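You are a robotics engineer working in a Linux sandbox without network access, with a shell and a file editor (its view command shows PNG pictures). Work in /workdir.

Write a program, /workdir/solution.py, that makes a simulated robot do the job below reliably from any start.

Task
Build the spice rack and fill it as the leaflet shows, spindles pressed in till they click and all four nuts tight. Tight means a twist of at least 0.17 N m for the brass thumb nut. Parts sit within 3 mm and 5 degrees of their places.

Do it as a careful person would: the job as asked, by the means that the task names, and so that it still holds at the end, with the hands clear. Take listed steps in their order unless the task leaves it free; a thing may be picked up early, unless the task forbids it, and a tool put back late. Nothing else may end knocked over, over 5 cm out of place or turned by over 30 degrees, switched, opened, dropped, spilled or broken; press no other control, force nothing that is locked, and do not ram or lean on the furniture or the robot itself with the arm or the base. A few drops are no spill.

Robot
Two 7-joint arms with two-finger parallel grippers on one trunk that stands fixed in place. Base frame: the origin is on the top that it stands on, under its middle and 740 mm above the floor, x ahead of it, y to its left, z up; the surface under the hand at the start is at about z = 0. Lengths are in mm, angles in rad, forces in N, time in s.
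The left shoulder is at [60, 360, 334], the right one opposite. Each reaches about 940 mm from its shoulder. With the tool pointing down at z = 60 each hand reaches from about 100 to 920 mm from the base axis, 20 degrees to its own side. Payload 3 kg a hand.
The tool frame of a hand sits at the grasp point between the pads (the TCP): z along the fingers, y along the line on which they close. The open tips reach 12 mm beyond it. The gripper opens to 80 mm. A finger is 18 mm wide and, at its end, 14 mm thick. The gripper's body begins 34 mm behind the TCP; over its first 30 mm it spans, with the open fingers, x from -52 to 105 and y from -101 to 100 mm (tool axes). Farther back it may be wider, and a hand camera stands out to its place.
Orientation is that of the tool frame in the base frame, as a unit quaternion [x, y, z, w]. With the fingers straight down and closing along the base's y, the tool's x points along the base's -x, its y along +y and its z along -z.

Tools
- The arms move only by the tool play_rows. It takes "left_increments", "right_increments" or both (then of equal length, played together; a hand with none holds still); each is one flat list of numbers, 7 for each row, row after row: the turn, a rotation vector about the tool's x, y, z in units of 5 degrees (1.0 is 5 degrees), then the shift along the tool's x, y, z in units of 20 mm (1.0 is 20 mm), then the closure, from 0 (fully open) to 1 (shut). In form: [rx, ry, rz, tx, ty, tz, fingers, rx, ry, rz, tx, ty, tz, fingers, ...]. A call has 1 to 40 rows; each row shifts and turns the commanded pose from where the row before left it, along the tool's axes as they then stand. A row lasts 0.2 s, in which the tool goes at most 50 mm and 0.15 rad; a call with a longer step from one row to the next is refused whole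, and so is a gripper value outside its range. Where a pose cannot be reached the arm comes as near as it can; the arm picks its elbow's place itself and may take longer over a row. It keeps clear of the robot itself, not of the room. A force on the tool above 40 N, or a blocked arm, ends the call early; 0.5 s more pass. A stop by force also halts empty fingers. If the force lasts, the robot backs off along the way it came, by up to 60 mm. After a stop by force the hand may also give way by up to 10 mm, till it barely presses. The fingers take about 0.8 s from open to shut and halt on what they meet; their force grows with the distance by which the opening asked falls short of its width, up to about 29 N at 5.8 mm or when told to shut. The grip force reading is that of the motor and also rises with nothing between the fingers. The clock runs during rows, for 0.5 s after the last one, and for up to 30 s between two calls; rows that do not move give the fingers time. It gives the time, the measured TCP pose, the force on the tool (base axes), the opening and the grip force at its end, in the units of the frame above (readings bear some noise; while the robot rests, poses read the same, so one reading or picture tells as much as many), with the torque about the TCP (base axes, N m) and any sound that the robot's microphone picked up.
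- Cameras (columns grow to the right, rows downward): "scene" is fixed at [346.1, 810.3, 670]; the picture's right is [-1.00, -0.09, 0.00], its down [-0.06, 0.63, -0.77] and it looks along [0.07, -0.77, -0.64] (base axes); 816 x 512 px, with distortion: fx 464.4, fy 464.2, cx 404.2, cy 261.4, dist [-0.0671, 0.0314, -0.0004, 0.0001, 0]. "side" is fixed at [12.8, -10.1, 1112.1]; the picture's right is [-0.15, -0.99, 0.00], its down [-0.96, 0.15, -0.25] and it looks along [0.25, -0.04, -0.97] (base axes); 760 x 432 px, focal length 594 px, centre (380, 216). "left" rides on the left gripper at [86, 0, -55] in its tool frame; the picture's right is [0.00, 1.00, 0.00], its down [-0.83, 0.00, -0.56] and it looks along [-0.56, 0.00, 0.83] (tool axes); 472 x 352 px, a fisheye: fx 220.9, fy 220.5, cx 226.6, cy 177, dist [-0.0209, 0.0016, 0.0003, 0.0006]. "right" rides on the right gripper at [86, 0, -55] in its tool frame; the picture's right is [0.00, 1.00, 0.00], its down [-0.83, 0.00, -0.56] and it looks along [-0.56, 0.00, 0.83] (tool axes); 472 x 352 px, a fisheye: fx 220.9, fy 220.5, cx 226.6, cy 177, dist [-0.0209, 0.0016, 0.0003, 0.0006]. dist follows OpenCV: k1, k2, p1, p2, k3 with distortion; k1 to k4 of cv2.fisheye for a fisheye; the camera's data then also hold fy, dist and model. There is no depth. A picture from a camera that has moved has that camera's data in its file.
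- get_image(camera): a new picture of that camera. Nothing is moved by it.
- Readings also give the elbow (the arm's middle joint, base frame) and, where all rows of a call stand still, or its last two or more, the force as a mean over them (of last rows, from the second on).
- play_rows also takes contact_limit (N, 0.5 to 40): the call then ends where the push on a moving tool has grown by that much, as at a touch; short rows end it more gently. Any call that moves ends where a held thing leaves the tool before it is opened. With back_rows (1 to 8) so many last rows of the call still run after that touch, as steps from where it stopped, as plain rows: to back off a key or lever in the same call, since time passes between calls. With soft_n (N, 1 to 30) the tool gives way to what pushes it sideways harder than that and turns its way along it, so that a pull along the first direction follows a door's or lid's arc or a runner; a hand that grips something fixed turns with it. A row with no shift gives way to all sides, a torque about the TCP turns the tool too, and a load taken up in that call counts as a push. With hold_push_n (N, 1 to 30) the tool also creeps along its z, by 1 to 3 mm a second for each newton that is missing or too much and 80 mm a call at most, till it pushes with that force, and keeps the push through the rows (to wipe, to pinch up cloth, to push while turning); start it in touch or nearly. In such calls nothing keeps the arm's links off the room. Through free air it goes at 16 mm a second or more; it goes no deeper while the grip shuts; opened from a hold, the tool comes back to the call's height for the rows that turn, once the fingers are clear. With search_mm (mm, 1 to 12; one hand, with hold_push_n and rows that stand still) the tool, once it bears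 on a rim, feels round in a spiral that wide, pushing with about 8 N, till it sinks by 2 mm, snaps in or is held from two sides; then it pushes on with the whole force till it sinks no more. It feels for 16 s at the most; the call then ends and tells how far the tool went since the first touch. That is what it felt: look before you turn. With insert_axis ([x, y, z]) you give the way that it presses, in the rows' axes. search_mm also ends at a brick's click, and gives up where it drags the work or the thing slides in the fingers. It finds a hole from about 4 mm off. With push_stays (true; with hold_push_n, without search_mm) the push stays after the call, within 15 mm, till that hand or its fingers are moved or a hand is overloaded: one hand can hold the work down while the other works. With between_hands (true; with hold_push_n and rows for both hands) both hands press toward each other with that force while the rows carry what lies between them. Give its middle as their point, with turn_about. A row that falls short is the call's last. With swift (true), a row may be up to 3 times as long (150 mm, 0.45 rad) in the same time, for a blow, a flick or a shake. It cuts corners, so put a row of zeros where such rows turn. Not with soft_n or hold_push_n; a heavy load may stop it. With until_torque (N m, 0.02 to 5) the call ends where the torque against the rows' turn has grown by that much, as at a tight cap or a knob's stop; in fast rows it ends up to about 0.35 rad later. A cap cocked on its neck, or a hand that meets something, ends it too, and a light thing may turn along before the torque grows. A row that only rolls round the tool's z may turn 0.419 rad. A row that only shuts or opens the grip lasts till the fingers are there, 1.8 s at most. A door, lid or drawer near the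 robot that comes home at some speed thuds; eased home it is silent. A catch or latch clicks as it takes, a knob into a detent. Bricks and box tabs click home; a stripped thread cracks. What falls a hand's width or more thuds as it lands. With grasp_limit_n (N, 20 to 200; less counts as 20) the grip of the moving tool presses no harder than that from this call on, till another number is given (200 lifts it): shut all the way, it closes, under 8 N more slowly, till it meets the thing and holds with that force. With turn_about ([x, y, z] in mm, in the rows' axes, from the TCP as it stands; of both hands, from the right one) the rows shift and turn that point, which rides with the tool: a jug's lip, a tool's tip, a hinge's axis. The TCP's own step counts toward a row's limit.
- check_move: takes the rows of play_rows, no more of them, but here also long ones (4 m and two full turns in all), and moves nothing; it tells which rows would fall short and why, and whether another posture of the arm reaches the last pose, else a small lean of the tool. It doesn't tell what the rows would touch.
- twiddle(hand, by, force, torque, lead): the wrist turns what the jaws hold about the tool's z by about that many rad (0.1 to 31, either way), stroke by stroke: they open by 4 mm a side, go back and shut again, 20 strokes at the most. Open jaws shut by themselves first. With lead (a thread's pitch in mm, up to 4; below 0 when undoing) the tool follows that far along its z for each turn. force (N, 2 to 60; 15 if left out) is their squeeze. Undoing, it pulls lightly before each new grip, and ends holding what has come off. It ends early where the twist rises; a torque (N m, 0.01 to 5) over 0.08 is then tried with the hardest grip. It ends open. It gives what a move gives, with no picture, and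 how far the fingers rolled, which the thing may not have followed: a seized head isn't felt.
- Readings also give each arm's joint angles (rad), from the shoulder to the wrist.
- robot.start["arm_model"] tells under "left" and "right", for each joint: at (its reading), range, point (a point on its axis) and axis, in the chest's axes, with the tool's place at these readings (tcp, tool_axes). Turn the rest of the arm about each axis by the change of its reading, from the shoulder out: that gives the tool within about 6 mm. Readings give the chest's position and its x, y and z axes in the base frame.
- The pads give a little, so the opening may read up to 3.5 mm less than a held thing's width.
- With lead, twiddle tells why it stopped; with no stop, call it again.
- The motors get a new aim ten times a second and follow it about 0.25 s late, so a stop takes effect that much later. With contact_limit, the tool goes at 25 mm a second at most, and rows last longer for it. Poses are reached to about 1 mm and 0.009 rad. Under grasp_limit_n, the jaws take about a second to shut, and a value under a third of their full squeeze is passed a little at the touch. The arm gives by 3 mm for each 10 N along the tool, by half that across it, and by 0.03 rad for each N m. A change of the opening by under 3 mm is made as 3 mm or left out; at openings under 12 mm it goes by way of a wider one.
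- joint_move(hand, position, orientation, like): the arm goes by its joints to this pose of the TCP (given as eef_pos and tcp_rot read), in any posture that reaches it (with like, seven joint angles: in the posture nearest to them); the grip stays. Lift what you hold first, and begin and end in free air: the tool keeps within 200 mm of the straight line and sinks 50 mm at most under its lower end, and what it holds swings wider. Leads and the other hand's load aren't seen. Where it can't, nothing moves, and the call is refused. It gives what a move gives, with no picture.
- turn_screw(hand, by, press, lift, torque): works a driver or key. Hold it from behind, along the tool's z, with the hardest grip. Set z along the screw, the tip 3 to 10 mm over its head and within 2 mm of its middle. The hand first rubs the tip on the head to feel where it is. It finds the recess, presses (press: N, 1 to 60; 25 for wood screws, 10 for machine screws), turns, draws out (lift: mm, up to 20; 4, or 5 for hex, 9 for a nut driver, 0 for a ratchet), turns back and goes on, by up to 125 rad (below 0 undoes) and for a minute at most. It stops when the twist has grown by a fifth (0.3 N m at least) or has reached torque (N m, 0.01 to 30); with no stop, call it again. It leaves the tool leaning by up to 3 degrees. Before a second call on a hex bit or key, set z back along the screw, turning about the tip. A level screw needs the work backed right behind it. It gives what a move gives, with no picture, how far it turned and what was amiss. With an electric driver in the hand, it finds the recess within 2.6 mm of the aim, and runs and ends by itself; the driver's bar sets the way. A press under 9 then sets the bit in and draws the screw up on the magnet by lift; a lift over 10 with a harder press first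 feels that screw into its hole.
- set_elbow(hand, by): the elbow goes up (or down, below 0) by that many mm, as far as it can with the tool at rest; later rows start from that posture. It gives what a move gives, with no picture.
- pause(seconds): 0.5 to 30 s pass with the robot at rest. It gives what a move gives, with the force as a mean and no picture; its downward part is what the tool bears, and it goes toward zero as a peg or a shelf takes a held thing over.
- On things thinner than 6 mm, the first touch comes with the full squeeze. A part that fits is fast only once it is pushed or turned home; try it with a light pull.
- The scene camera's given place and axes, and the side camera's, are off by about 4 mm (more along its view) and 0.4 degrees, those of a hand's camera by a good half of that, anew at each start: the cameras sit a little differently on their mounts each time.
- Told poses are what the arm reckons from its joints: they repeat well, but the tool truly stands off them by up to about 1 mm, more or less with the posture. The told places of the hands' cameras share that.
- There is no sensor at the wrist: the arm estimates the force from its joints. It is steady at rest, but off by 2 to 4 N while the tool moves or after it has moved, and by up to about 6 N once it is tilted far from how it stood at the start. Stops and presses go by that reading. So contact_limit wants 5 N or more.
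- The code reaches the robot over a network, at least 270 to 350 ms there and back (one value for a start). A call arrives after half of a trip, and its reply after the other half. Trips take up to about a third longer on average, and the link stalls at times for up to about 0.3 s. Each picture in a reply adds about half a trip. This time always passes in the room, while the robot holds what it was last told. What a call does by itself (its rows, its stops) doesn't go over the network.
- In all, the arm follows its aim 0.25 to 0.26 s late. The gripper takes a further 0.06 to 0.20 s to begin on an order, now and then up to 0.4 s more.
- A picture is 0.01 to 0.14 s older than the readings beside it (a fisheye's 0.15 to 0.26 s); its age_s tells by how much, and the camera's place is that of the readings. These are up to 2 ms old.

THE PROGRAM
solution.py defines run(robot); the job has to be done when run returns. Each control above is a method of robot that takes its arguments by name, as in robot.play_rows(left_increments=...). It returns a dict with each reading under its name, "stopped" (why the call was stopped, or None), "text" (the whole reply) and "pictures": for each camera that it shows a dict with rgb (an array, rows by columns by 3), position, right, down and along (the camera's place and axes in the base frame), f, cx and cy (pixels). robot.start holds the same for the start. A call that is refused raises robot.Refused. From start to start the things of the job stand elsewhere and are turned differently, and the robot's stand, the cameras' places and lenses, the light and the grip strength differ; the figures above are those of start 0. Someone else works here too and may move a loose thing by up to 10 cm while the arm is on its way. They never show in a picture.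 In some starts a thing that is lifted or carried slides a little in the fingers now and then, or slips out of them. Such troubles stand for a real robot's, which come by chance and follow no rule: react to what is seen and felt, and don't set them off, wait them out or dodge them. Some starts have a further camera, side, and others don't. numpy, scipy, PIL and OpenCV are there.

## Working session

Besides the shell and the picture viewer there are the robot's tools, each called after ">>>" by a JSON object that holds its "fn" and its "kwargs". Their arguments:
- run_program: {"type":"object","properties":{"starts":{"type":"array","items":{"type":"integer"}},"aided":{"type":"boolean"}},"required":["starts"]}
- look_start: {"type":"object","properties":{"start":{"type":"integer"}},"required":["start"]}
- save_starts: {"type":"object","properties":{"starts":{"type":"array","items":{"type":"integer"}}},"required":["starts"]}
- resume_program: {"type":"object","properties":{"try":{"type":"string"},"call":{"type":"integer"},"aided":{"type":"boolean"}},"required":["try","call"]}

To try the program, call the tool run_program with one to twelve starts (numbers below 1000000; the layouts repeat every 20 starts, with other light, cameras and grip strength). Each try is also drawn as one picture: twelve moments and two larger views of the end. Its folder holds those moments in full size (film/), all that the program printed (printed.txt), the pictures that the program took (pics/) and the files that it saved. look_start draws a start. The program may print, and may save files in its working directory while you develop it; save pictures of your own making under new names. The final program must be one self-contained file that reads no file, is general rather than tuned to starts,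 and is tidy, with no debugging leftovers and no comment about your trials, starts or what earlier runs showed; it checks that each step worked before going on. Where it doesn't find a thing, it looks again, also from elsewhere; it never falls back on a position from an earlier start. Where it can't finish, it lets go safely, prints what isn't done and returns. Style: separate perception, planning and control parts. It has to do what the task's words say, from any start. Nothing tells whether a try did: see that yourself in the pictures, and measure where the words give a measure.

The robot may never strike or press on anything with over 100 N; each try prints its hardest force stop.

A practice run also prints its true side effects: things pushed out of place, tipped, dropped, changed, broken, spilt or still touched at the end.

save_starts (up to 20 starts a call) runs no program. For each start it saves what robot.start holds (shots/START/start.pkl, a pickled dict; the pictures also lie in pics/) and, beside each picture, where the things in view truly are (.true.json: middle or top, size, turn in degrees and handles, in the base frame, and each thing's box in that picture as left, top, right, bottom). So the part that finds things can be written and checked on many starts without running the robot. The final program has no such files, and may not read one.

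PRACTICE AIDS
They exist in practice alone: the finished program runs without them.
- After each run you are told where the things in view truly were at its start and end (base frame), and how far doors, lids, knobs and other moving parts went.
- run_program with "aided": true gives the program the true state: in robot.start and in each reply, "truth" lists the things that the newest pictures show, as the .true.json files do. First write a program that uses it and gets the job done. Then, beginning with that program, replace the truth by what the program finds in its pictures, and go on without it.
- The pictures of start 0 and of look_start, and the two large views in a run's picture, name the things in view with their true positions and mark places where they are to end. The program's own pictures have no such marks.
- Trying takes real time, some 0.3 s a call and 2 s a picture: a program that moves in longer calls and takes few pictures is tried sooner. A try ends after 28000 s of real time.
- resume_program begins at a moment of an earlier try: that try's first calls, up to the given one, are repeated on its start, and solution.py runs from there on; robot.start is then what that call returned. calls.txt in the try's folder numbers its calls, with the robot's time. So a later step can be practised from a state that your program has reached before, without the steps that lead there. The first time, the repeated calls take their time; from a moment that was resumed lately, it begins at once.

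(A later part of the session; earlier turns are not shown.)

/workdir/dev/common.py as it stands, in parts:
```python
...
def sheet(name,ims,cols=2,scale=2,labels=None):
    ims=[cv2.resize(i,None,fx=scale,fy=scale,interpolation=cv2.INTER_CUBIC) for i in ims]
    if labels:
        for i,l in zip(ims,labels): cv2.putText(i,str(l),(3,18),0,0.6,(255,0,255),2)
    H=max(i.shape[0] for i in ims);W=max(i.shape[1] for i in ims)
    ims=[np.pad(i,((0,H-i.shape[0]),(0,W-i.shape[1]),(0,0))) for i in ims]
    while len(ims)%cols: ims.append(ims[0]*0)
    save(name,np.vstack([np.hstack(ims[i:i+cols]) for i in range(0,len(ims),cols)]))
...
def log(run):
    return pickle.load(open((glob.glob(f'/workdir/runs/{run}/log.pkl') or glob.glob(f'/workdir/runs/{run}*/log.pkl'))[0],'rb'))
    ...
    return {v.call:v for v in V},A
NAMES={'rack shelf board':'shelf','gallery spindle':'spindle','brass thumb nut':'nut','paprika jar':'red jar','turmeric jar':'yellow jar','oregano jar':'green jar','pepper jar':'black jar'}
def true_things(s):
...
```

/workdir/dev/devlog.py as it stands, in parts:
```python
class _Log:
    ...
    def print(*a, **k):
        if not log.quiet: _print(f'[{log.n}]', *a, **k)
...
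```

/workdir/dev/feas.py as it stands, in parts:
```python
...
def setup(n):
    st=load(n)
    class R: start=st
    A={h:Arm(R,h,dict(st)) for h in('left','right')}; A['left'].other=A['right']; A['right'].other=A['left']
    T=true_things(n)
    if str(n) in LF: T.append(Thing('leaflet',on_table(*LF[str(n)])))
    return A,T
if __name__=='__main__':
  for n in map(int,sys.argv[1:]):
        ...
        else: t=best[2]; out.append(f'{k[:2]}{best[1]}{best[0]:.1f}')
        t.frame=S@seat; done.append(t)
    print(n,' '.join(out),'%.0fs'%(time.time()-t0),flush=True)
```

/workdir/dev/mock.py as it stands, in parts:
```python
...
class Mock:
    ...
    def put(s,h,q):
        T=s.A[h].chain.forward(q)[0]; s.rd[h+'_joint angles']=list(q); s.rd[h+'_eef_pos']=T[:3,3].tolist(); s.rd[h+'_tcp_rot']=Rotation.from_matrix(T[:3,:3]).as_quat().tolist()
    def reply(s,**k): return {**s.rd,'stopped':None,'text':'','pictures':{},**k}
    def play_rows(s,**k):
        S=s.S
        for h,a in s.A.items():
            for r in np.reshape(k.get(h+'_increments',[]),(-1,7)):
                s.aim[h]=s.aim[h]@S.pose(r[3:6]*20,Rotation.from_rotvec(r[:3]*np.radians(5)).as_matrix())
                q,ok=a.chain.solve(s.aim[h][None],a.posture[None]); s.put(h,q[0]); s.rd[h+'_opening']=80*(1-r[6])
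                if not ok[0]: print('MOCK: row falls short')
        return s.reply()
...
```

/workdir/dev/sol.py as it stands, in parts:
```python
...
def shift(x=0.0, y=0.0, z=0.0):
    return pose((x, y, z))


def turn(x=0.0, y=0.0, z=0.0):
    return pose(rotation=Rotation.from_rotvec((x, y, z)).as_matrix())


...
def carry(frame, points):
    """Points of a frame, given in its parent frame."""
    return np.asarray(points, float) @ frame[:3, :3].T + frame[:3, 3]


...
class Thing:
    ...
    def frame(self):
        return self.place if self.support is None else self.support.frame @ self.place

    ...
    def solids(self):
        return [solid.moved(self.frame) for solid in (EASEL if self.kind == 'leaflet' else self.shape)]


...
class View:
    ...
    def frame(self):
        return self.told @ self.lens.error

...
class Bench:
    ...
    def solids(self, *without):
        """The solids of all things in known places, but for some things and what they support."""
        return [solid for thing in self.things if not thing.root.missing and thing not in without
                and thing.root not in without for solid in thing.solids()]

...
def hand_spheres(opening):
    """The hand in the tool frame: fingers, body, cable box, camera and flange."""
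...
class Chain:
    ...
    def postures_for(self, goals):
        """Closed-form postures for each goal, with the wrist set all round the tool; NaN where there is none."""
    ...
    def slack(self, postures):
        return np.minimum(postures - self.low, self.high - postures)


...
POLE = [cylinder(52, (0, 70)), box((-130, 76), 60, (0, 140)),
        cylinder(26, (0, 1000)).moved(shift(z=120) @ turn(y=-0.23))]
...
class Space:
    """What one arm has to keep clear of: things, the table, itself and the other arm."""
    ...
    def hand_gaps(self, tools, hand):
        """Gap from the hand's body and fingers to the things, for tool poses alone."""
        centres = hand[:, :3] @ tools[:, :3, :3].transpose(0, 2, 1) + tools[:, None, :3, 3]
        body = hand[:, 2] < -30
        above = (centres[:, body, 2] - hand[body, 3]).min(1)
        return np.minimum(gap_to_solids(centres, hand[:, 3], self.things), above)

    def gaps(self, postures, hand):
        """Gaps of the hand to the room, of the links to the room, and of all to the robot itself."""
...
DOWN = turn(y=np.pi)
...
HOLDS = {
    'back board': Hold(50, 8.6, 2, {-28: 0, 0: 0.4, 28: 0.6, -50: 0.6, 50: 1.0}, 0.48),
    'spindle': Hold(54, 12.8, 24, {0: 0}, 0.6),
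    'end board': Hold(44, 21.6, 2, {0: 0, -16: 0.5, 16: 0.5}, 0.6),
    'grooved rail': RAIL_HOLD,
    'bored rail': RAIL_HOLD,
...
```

```bash
cd /workdir/dev; sed -i 's/t.frame=S@seat/t.place=S@seat; t.missing=False/' feas.py; (python3 feas.py 0 1 2 4 5 6 7 8 9 11 > /tmp/f1 &  python3 feas.py 12 15 18 19 3 10 13 14 16 17 > /tmp/f2; wait); cat /tmp/f1 /tmp/f2
```

```text
0 bal0.1 spl0.2 spl0.2 spl0.3 enr0.1 end b!(l put inf 0.7 r put inf 0.4) grr0.2 bol0.2 nur0.1 nur0.1 nut!(l put inf 2.8 r put inf 1.9)  rer0.8 yer0.5 grr0.7 bll0.4 16s
1 bar3.6 spl0.5 spl0.7 spl3.1 enl0.5 enr0.9 grl1.2 bol1.4 nut!(l put 0.1 2.6 0.7 inf r put 2.4 3.4 0.7 inf) nut!(l put 2.4 0.7 inf r put inf 0.7 inf) nut!(l put 0.1 inf r put 0.4 inf)  rer1.6 yel0.4 green!(l put 0.4 inf r put 3.2 inf) bll0.4 13s
2 bar0.1 spr0.2 spr0.2 spr0.7 enr2.5 end b!(l put 1.1 3.6 r put 1.0 inf) grl2.2 bor0.4 nut!(l put inf inf 0.8 0.6 r put inf 1.9 inf 0.0) nur2.4 nul1.3  rel0.7 yer0.4 grl2.2 blr1.6 18s
4 bal0.1 spl0.2 spl0.2 spl0.2 enl0.1 enr0.6 grr0.8 bol0.9 nul0.1 nul0.4 nur1.2  rer0.4 yel0.4 green!(l put 0.4 inf r put 1.0 inf) bll1.1 17s
5 bar2.1 spr1.0 spr1.1 spl1.5 enr0.2 enr2.7 grl0.2 bor0.9 nul0.1 nur0.1 nur4.2  rel0.1 yel0.4 grl1.9 bll0.4 15s
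6 bar0.1 spl0.2 spr0.2 spr0.2 enr1.0 enr3.3 groov!(l put 0.9 inf r put 0.2 inf) bol1.2 nut!(l put 2.1 inf 2.3 inf r put 0.1 5.3 inf inf) nut!(l put 1.0 2.3 inf r put 0.1 inf inf) nut!(l put 0.1 inf r put 0.1 inf)  rel0.6 yel0.5 grr0.4 bll1.6 13s
7 bar0.1 spr0.2 spr0.2 spr0.2 enr0.4 enr2.3 grl1.3 bol1.3 nur0.1 nul2.1 nut!(l put 2.0 inf r put 0.1 inf)  rer1.6 yer1.2 grr0.4 bll0.6 16s
8 bar0.8 spr0.5 spr1.2 spl1.5 enl1.2 enl1.9 grr0.9 bor1.1 nul0.1 nul0.1 nur0.1  rer1.8 yel0.4 grr3.2 bll0.4 13s
9 bar2.1 spr1.6 spr2.0 spr2.5 enl1.0 enr1.2 grl0.2 bol0.4 nul0.1 nul0.7 nut!(l put 0.1 2.9 r put 0.3 2.2)  rer1.2 yel0.4 green!(l put 0.4 inf r put 2.5 inf) bll1.2 15s
11 bar0.5 spr1.7 spr0.5 spl0.6 enr0.1 enr3.3 grl2.3 bol0.8 nul0.6 nur0.6 nut!(l put 3.1 inf r put 1.3 2.0)  rer1.1 yer0.9 grl2.3 bll1.0 23s
12 bar0.4 spr0.3 spl0.3 spl0.2 enr3.6 end b!(l put 1.3 2.1 r put 0.1 2.1) grl1.1 bol1.2 nur0.1 nur1.0 nut!(l put 0.9 inf r put 0.1 2.5)  rel0.9 yer1.6 grl1.9 bll0.4 17s
15 bal0.1 spl0.7 spl0.2 spl0.2 enr0.3 enr1.6 grl0.5 bor0.2 nul0.1 nur0.3 nur0.1  rer0.1 yer0.4 grl1.2 bll1.2 15s
18 bar1.7 spr0.3 spr0.5 spr0.6 enr0.6 enl1.4 grl1.7 bol2.5 nut!(l put inf 0.8 3.1 1.4 r put 0.8 inf 2.4 1.2) nut!(l put 2.2 3.1 1.4 r put 0.1 2.4 1.2) nut!(l put 0.5 1.4 r put 0.2 1.2)  rel0.8 yer0.4 grr0.4 bll3.6 15s
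19 bar0.1 spr0.2 spr0.2 spl0.3 enr0.6 end b!(l put 1.8 2.2 r put 0.1 2.0) grl0.6 bol1.1 nur0.1 nul1.0 nut!(l put 1.3 inf r put 0.1 inf)  rel1.2 yer0.4 grl0.5 bll0.4 15s
3 bar2.1 spr1.4 spl1.6 spl2.1 enl0.5 enr0.1 grr0.6 bor0.3 nul0.1 nul0.1 nur0.5  rer0.3 yel0.4 grr1.8 bll2.0 16s
10 bar2.7 spr1.0 spl1.4 spr1.8 enl0.1 enl0.2 grl0.2 bol0.2 nul1.8 nul0.6 nul1.4  rer1.3 yel1.5 grl1.6 blr4.3 21s
13 bar1.4 spr0.2 spr0.3 spr0.8 enl0.6 end b!(l put 0.1 3.7 r put 0.1 inf) grl0.2 bor0.2 nul0.2 nur0.9 nur0.4  rer0.9 yel0.4 grl1.3 bll0.4 18s
14 bar0.5 spr0.2 spr0.2 spr0.2 enl0.6 enr2.8 grl2.4 bol1.1 nur0.1 nul2.0 nut!(l put 1.9 3.0 r put 0.1 2.6)  rer1.5 yer0.4 grl1.5 blr1.1 17s
16 back !(l put 0.7 inf r put inf 0.1) spl1.2 spr1.8 spl2.0 enl1.2 enl0.2 grl2.0 bol0.2 nul1.4 nul0.5 nul0.1  rer1.8 yel0.4 grl3.3 bll0.6 18s
17 bar1.1 spl1.3 spr0.8 spr1.1 enr0.1 enl1.1 grl0.2 bol0.2 nur0.1 nul0.1 nul0.9  rel0.1 yel0.4 grr0.5 blr0.4 21s
```

```bash
cd /workdir/dev; cat > plot.py <<'E'
from common import *
import sol,sys
from sol import *
from feas import setup
def plot(T,A,n,extra=()):
    im=np.full((420,760,3),255,np.uint8)
    def px(P): return np.round(np.column_stack([380-P[:,1]*.5,340-P[:,0]*.5])).astype(np.int32)
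    C={'red jar':(220,0,0),'green jar':(0,160,0),'yellow jar':(220,200,0),'black jar':(0,0,0),'nut':(255,120,0),'leaflet':(150,150,255)}
    so=[(s,(120,120,120)) for s in POLE[:2]+A['left'].chain.stand+A['right'].chain.stand]+[(s,C.get(t.kind,(140,70,20))) for t in T for s in t.solids()]
    for s,c in so:
        if s.is_round: a=np.linspace(0,6.28,24); P=np.column_stack([np.cos(a)*s.half[0],np.sin(a)*s.half[0],0*a])
        else: P=np.array([[i,j,k] for i in(-1,1) for j in(-1,1) for k in(-1,1)])*s.half
        cv2.polylines(im,[cv2.convexHull(px(carry(s.frame,P)))],True,c,1)
    for y in(360,-360): cv2.circle(im,tuple(px(np.array([[60,y]]))[0].tolist()),150,(200,230,200),1)
    cv2.putText(im,str(n),(5,25),0,.9,(255,0,255),2); return im
if __name__=='__main__':
    ims=[]
    for n in map(int,sys.argv[1:]):
        A,T=setup(n); ims.append(plot(T,A,n))
    sheet('o.png',ims,2,1)
E
python3 plot.py 0 1 2 4 6 7 9 16 19 11
```

```text
(no output)
```

View /workdir/dev/o.png

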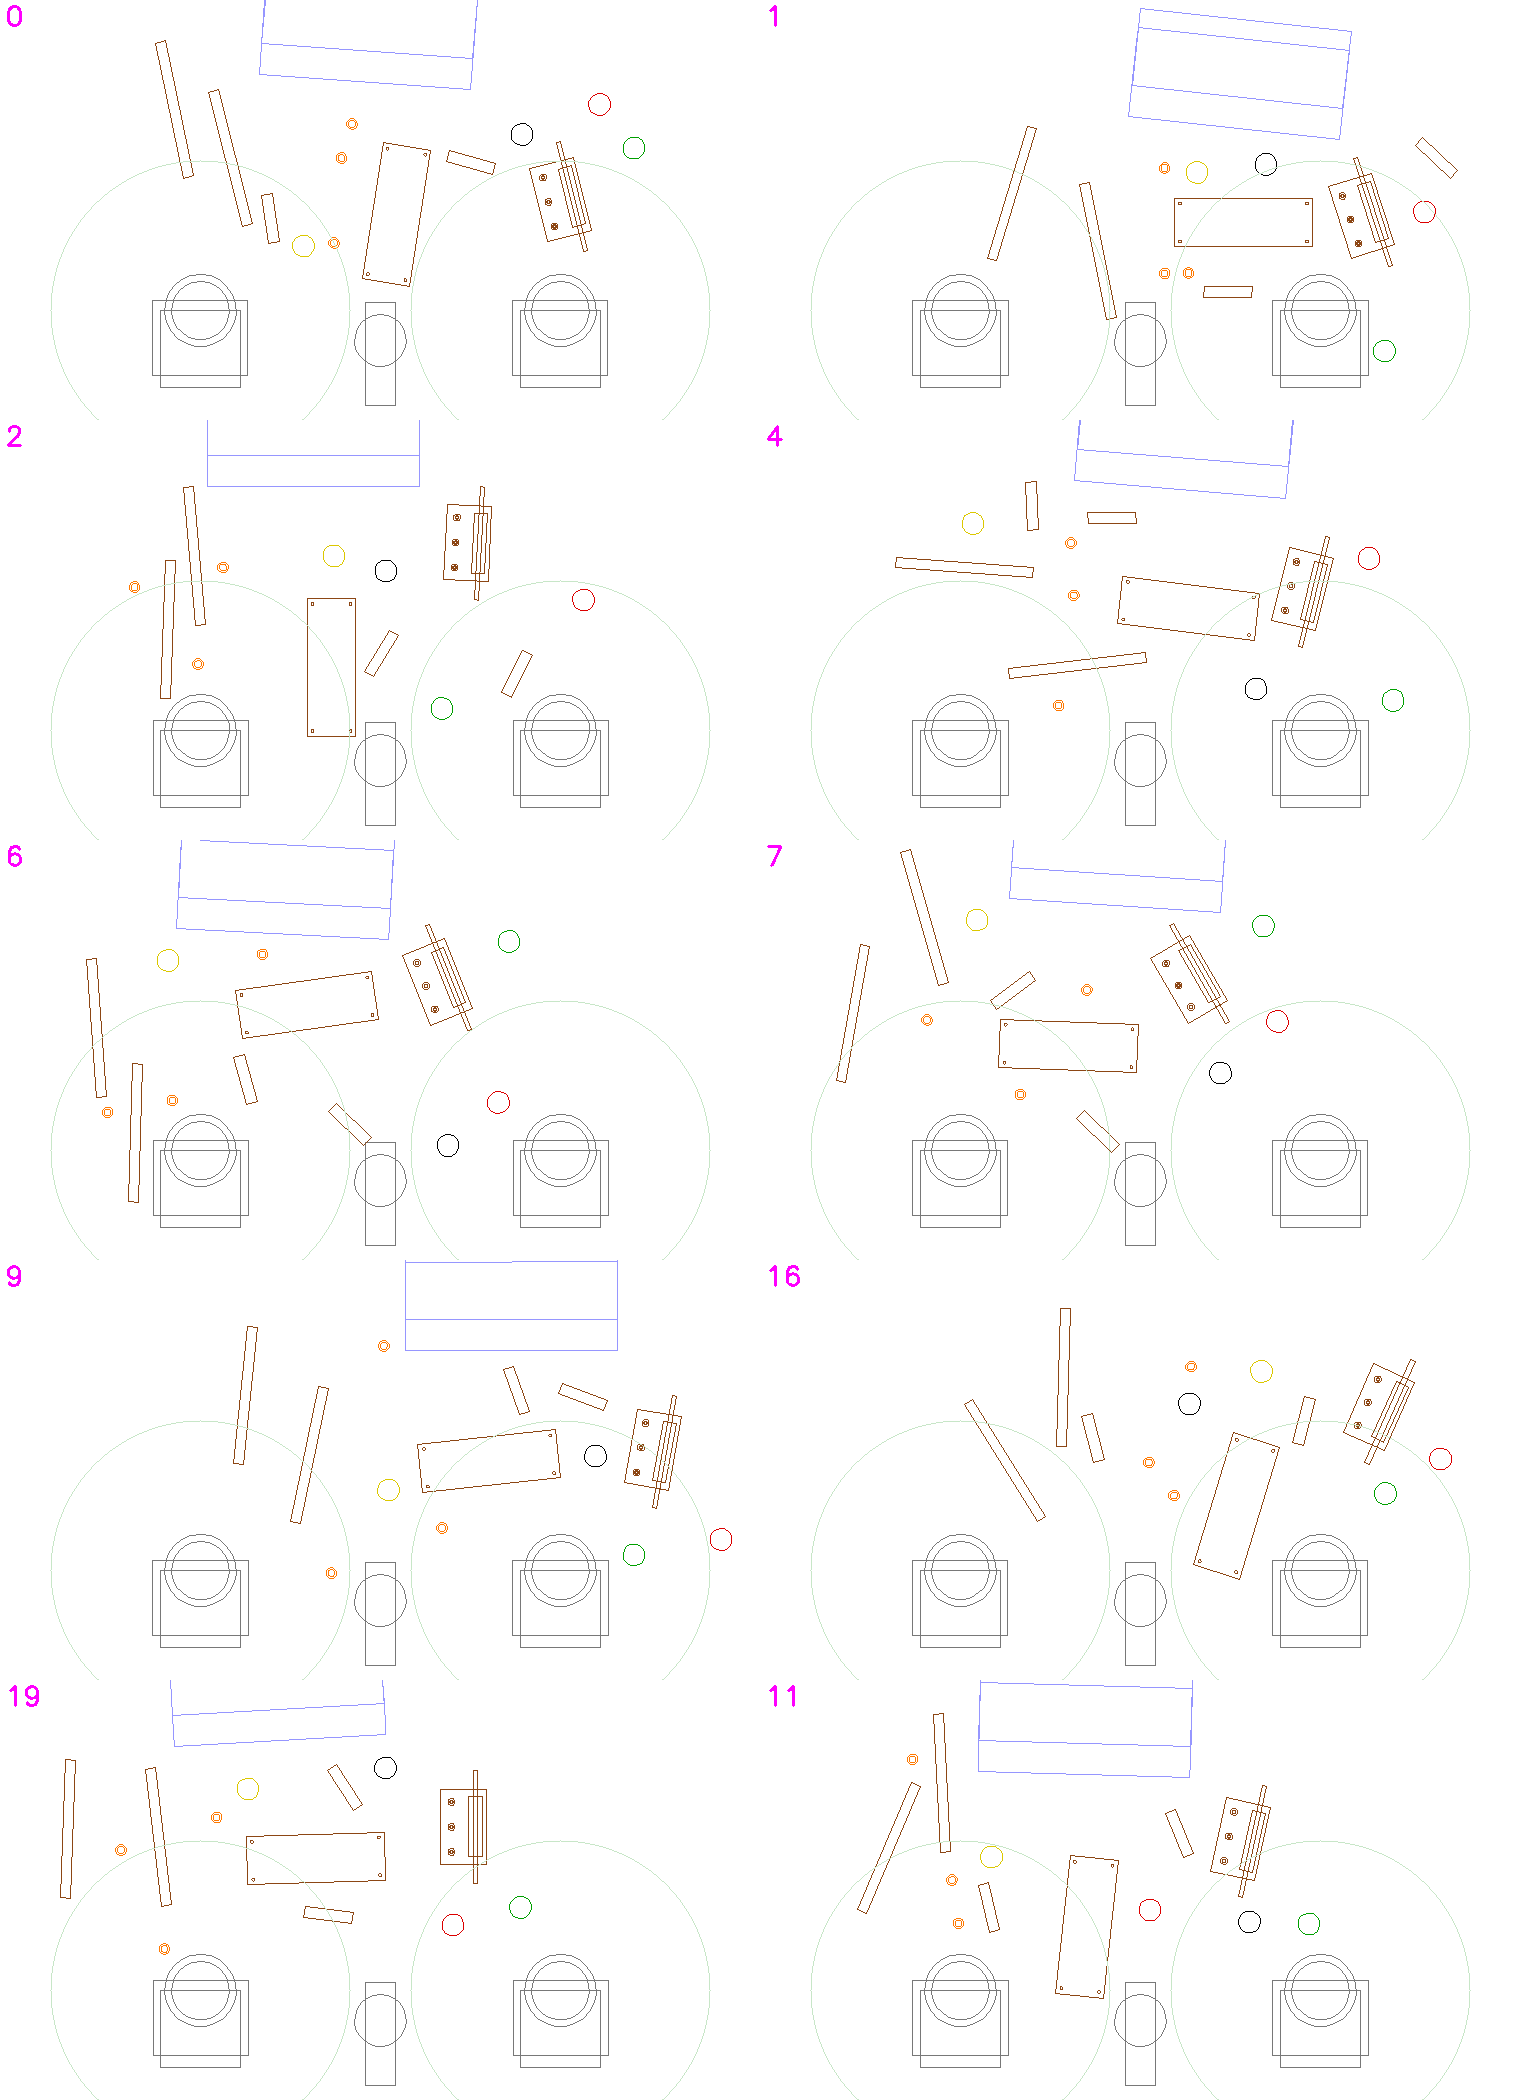

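```bash
cd /workdir/dev; cat > hard.py <<'E'
from common import *
import sol,sys
from sol import *
from feas import setup
A,T=setup(1); c=A['left'].chain; print(np.round(c.low,2),np.round(c.high,2),c.wrist_out,c.wrist_back,c.triangle[0][[0,-1]])
def explore(n,kind,near):
    A,T=setup(n); t=min([t for t in T if t.kind==kind],key=lambda t:np.linalg.norm(t.frame[:2,3]-near)); h=HOLDS[kind]; H=hand_spheres(h.wide)
    keep=[x for x in T if x is t or x.kind in('shelf','holder','leaflet')]
    for a in A.values():
        sp=Space(a.chain,a.other.chain,[s for x in keep for s in x.solids()])
        C=[(ti,i*2*np.pi/h.turns,x,z) for ti in np.linspace(-1.5,1.5,21) for i in range(h.turns) for x in ((0,) if h.turns>2 else (-110,-80,-40,0,40,80,110)) for z in ((85,60) if 'jar' in kind else (h.height,))]
        G=np.array([t.frame@turn(z=y)@shift(x,0,max(z,1.5+12*np.cos(ti)+9*abs(np.sin(ti))))@DOWN@turn(y=ti) for ti,y,x,z in C])
        ok=np.flatnonzero(sp.hand_gaps(G,H)>1.5); Q=a.chain.postures_for(G[ok]); sl=np.nan_to_num(a.chain.slack(Q).min(-1),nan=-9)
        i,j=np.nonzero(sl>0.02)
        if not len(i): print(n,kind,a.name,'no IK'); continue
        q=Q[i,j]; g=np.concatenate([np.array(sp.gaps(q[k:k+500],H)) for k in range(0,len(q),500)],1); m=np.minimum.reduce([sl[i,j]*200,g[1],g[2]])
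        for k in np.argsort(-m)[:1]: print(n,kind,np.round(t.frame[:2,3]),a.name,'grasp',np.round(C[ok[i[k]]],2),'slack %.2f'%sl[i,j][k],'gaps',np.round(g[:,k]),'q',np.round(q[k],1),'n>12:',(m>12).sum())
for a in [(1,'green jar',(0,0)),(4,'green jar',(0,0)),(9,'green jar',(0,0)),(6,'grooved rail',(0,0)),(6,'nut',(160,420)),(6,'nut',(140,540)),(19,'nut',(140,430)),(7,'nut',(170,240)),(1,'nut',(135,-96)),(2,'nut',(190,360))]: explore(*a)
E
python3 hard.py
```

```text
[-2.86 -1.73 -2.86  0.1  -2.86 -0.58 -3.65] [2.86 1.73 2.86 3.04 2.86 3.12 2.08] 88.06365863485031 206.95345377123948 [191.90788218 718.77544203]
1 green jar [ -21. -488.] left grasp [-0.9   0.26  0.   85.  ] slack 0.18 gaps [  9. 134. -21.] q [ 1.4  1.5  1.1  0.8 -2.2  1.3  1.7] n>12: 0
1 green jar [ -21. -488.] right grasp [ 1.5  5.5  0.  85. ] slack 0.38 gaps [ 9. 49. 31.] q [ 0.5 -0.7 -2.5  2.5 -0.5  1.7  0.3] n>12: 1214
4 green jar [ 120. -505.] left grasp [ 0.45  4.19  0.   85.  ] slack 0.16 gaps [  9. 123. -12.] q [ 1.1  1.6  1.2  0.7 -1.1  0.9 -3.4] n>12: 0
4 green jar [ 120. -505.] right grasp [-1.05  4.97  0.   85.  ] slack 0.35 gaps [  9. 133.  70.] q [ 0.4 -1.  -1.9  2.7 -0.8  1.6 -2.4] n>12: 2249
9 green jar [  91. -507.] left grasp [-0.6  3.4  0.  85. ] slack 0.03 gaps [  9.  49. -22.] q [ 1.1  1.7  1.4  0.7 -1.2  0.9 -0.7] n>12: 0
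9 green jar [  91. -507.] right grasp [ 1.35  4.45  0.   85.  ] slack 0.44 gaps [ 9. 80. 66.] q [-1.3  0.4  0.   2.6 -0.1  1.5  0. ] n>12: 1820
6 grooved rail [ 95. 490.] left grasp [  0.9    3.14 110.    13.5 ] slack 0.36 gaps [ 3. 93. 90.] q [ 1.5 -0.8 -2.2  2.7 -1.   1.4  0.4] n>12: 219
6 grooved rail right no IK
6 nut [160. 416.] left grasp [-0.45  1.05  0.   14.  ] slack 0.16 gaps [ 3. 98. 15.] q [-0.2  0.6 -0.6  2.7 -2.4 -0.4 -0.8] n>12: 71
6 nut [160. 416.] right grasp [ 0.9   3.14  0.   14.  ] slack 0.10 gaps [ 3. 44. 11.] q [-1.6 -1.3  2.8  1.   1.5  1.2  1. ] n>12: 0
6 nut [136. 546.] left grasp [ 0.9   1.57  0.   14.  ] slack 0.46 gaps [ 3. 93. 96.] q [ 0.6 -1.1 -2.1  2.6 -1.   1.5  0.7] n>12: 1744
6 nut right no IK
19 nut [143. 432.] left grasp [-0.45  1.57  0.   14.  ] slack 0.07 gaps [  3. 105.  11.] q [-0.   0.7 -0.8  2.8 -2.1 -0.5 -1.2] n>12: 0
19 nut [143. 432.] right grasp [ 0.9   3.67  0.   14.  ] slack 0.11 gaps [ 3. 21. -3.] q [-2.3 -1.6 -2.1  0.8 -0.2  1.   1.5] n>12: 0
7 nut [172. 240.] left grasp [-0.3   3.93  0.   14.  ] slack 0.29 gaps [ 3. 78. 47.] q [ 0.1  0.6  0.7  2.7  2.4 -0.3  1.3] n>12: 324
7 nut [172. 240.] right grasp [ 0.75  5.76  0.   14.  ] slack 0.44 gaps [ 4. 67. 49.] q [ 1.4  0.7 -0.   2.   2.4  0.3  0.5] n>12: 598
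1 nut [135. -96.] left grasp [-0.45  2.62  0.   14.  ] slack 0.38 gaps [ 3. 92. 61.] q [-2.5 -0.8 -2.4  2.1 -0.6  1.  -2.7] n>12: 477
1 nut [135. -96.] right grasp [ 0.9   6.02  0.   14.  ] slack 0.26 gaps [ 3. 50. 56.] q [-0.5  1.   0.9  2.8  2.3  0.2 -0.9] n>12: 496
2 nut [193. 365.] left grasp [-0.45  0.79  0.   14.  ] slack 0.16 gaps [ 3. 99. 33.] q [-0.1  0.6 -0.4  2.7 -2.4 -0.4 -0.6] n>12: 390
2 nut [193. 365.] right grasp [-0.45  0.26  0.   14.  ] slack 0.38 gaps [  3. 146.  34.] q [-2.3 -1.4 -2.4  1.  -0.4  1.2 -1.9] n>12: 220
```

```bash
cd /workdir/dev
python3 - <<'E'
from common import *
for run in('016','017','018'):
    try: st,it=log(run)
    except Exception as e: print(run,e); continue
    last=st
    for n,k,r in it:
        if isinstance(r,str): continue
        if n=='twiddle':
            h=k['hand']; print(run,{a:b for a,b in k.items() if a!='hand'},'q7 %.2f->%.2f'%(last[h+'_joint angles'][6],r[h+'_joint angles'][6]),'d',np.round(np.subtract(r[h+'_eef_pos'],last[h+'_eef_pos']),1),r.get('fingers rolled'),r.get('strokes'),r[h+'_opening'],r[h+'_ft_torque'],(r['stopped'] or '')[:30])
            keys=[a for a in r if not a.startswith(('left','right','chest'))]
        if 'left_joint angles' in r: last=r
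print(keys)
E
ls ../runs/018_start5; tail -c 600 ../runs/018_start5/printed.txt
```

```text
017 {'by': 31.0, 'lead': 1.0, 'torque': 0.22} q7 0.67->-3.46 d [-224.7  -69.8 -267.4] 19.373 7 34.2 [-0.16, -0.17, -0.09] 
017 {'by': 31.0, 'lead': 1.0, 'torque': 0.22} q7 -3.46->-3.42 d [ 0.6  4.1 -1.3] 15.708 6 34.2 [-0.07, -0.15, -0.1] 
017 {'by': 31.0, 'lead': 1.0, 'torque': 0.22} q7 -3.42->-0.80 d [1.1 0.2 0.4] 3.211 4 34.0 [-0.12, 0.09, -0.05] the twist at the wrist rose to
018 {'by': 31.0, 'lead': 1.0, 'torque': 0.12} q7 0.67->-3.45 d [-223.5  -69.6 -269. ] 19.373 7 34.4 [-0.12, -0.19, -0.08] 
018 {'by': 31.0, 'lead': 1.0, 'torque': 0.12} q7 -3.45->-2.63 d [ 1.   4.  -1.3] 18.221 8 34.0 [0.01, -0.15, 0.02] the twist at the wrist rose to
018 {'by': 1.5, 'torque': 0.17} q7 -2.63->-2.72 d [-0.7  0.   0. ] 0.035 2 31.9 [-0.21, -0.07, 0.04] the twist at the wrist rose to
018 {'by': 1.5, 'torque': 0.22} q7 -2.72->-2.83 d [ 0.   0.1 -0.2] 0.017 2 31.9 [0.0, -0.17, -0.03] the twist at the wrist rose to
018 {'by': 1.5, 'torque': 0.28} q7 -2.83->-2.90 d [-0.2 -0.2 -0.3] 0.035 2 31.9 [-0.03, -0.05, -0.12] the twist at the wrist rose to
018 {'by': 1.5, 'torque': 0.35} q7 -2.90->-3.29 d [0.7 0.  0. ] 1.501 2 32.3 [-0.18, -0.06, -0.01] 
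018 {'by': 1.5, 'torque': 0.5} q7 -3.29->-2.75 d [1.1 0.3 0. ] 1.501 2 34.0 [-0.21, -0.13, -0.12] 
['stopped', 'text', 'time', 'fingers rolled', 'strokes', 'truth']
calls.txt
film
film.png
log.pkl
pics
printed.txt
solution.py
0), (86.0, 37.0))
[10]  twiddle: fingers rolled: 0.017 | strokes: 2 | stopped: torque
[12] 0.22 [134.8  36.7  93.8] t 737.7 (([298.0, -169.0], 89.0), (86.0, 30.0))
[13]  twiddle: fingers rolled: 0.035 | strokes: 2 | stopped: torque
[15] 0.28 [134.6  36.9  93.5] t 756.6 (([294.0, -170.0], 88.0), (86.0, 27.0))
[16]  twiddle: fingers rolled: 1.501 | strokes: 2
[18] 0.35 [134.6  36.2  93.5] t 774.0 (([289.0, -171.0], 85.0), (86.0, 23.0))
[19]  twiddle: fingers rolled: 1.501 | strokes: 2
[21] 0.5 [134.8  35.1  93.5] t 795.4 (([284.0, -170.0], 83.0), (86.0, 20.0))
[21] calls 21 real time 235, cpu 2
```

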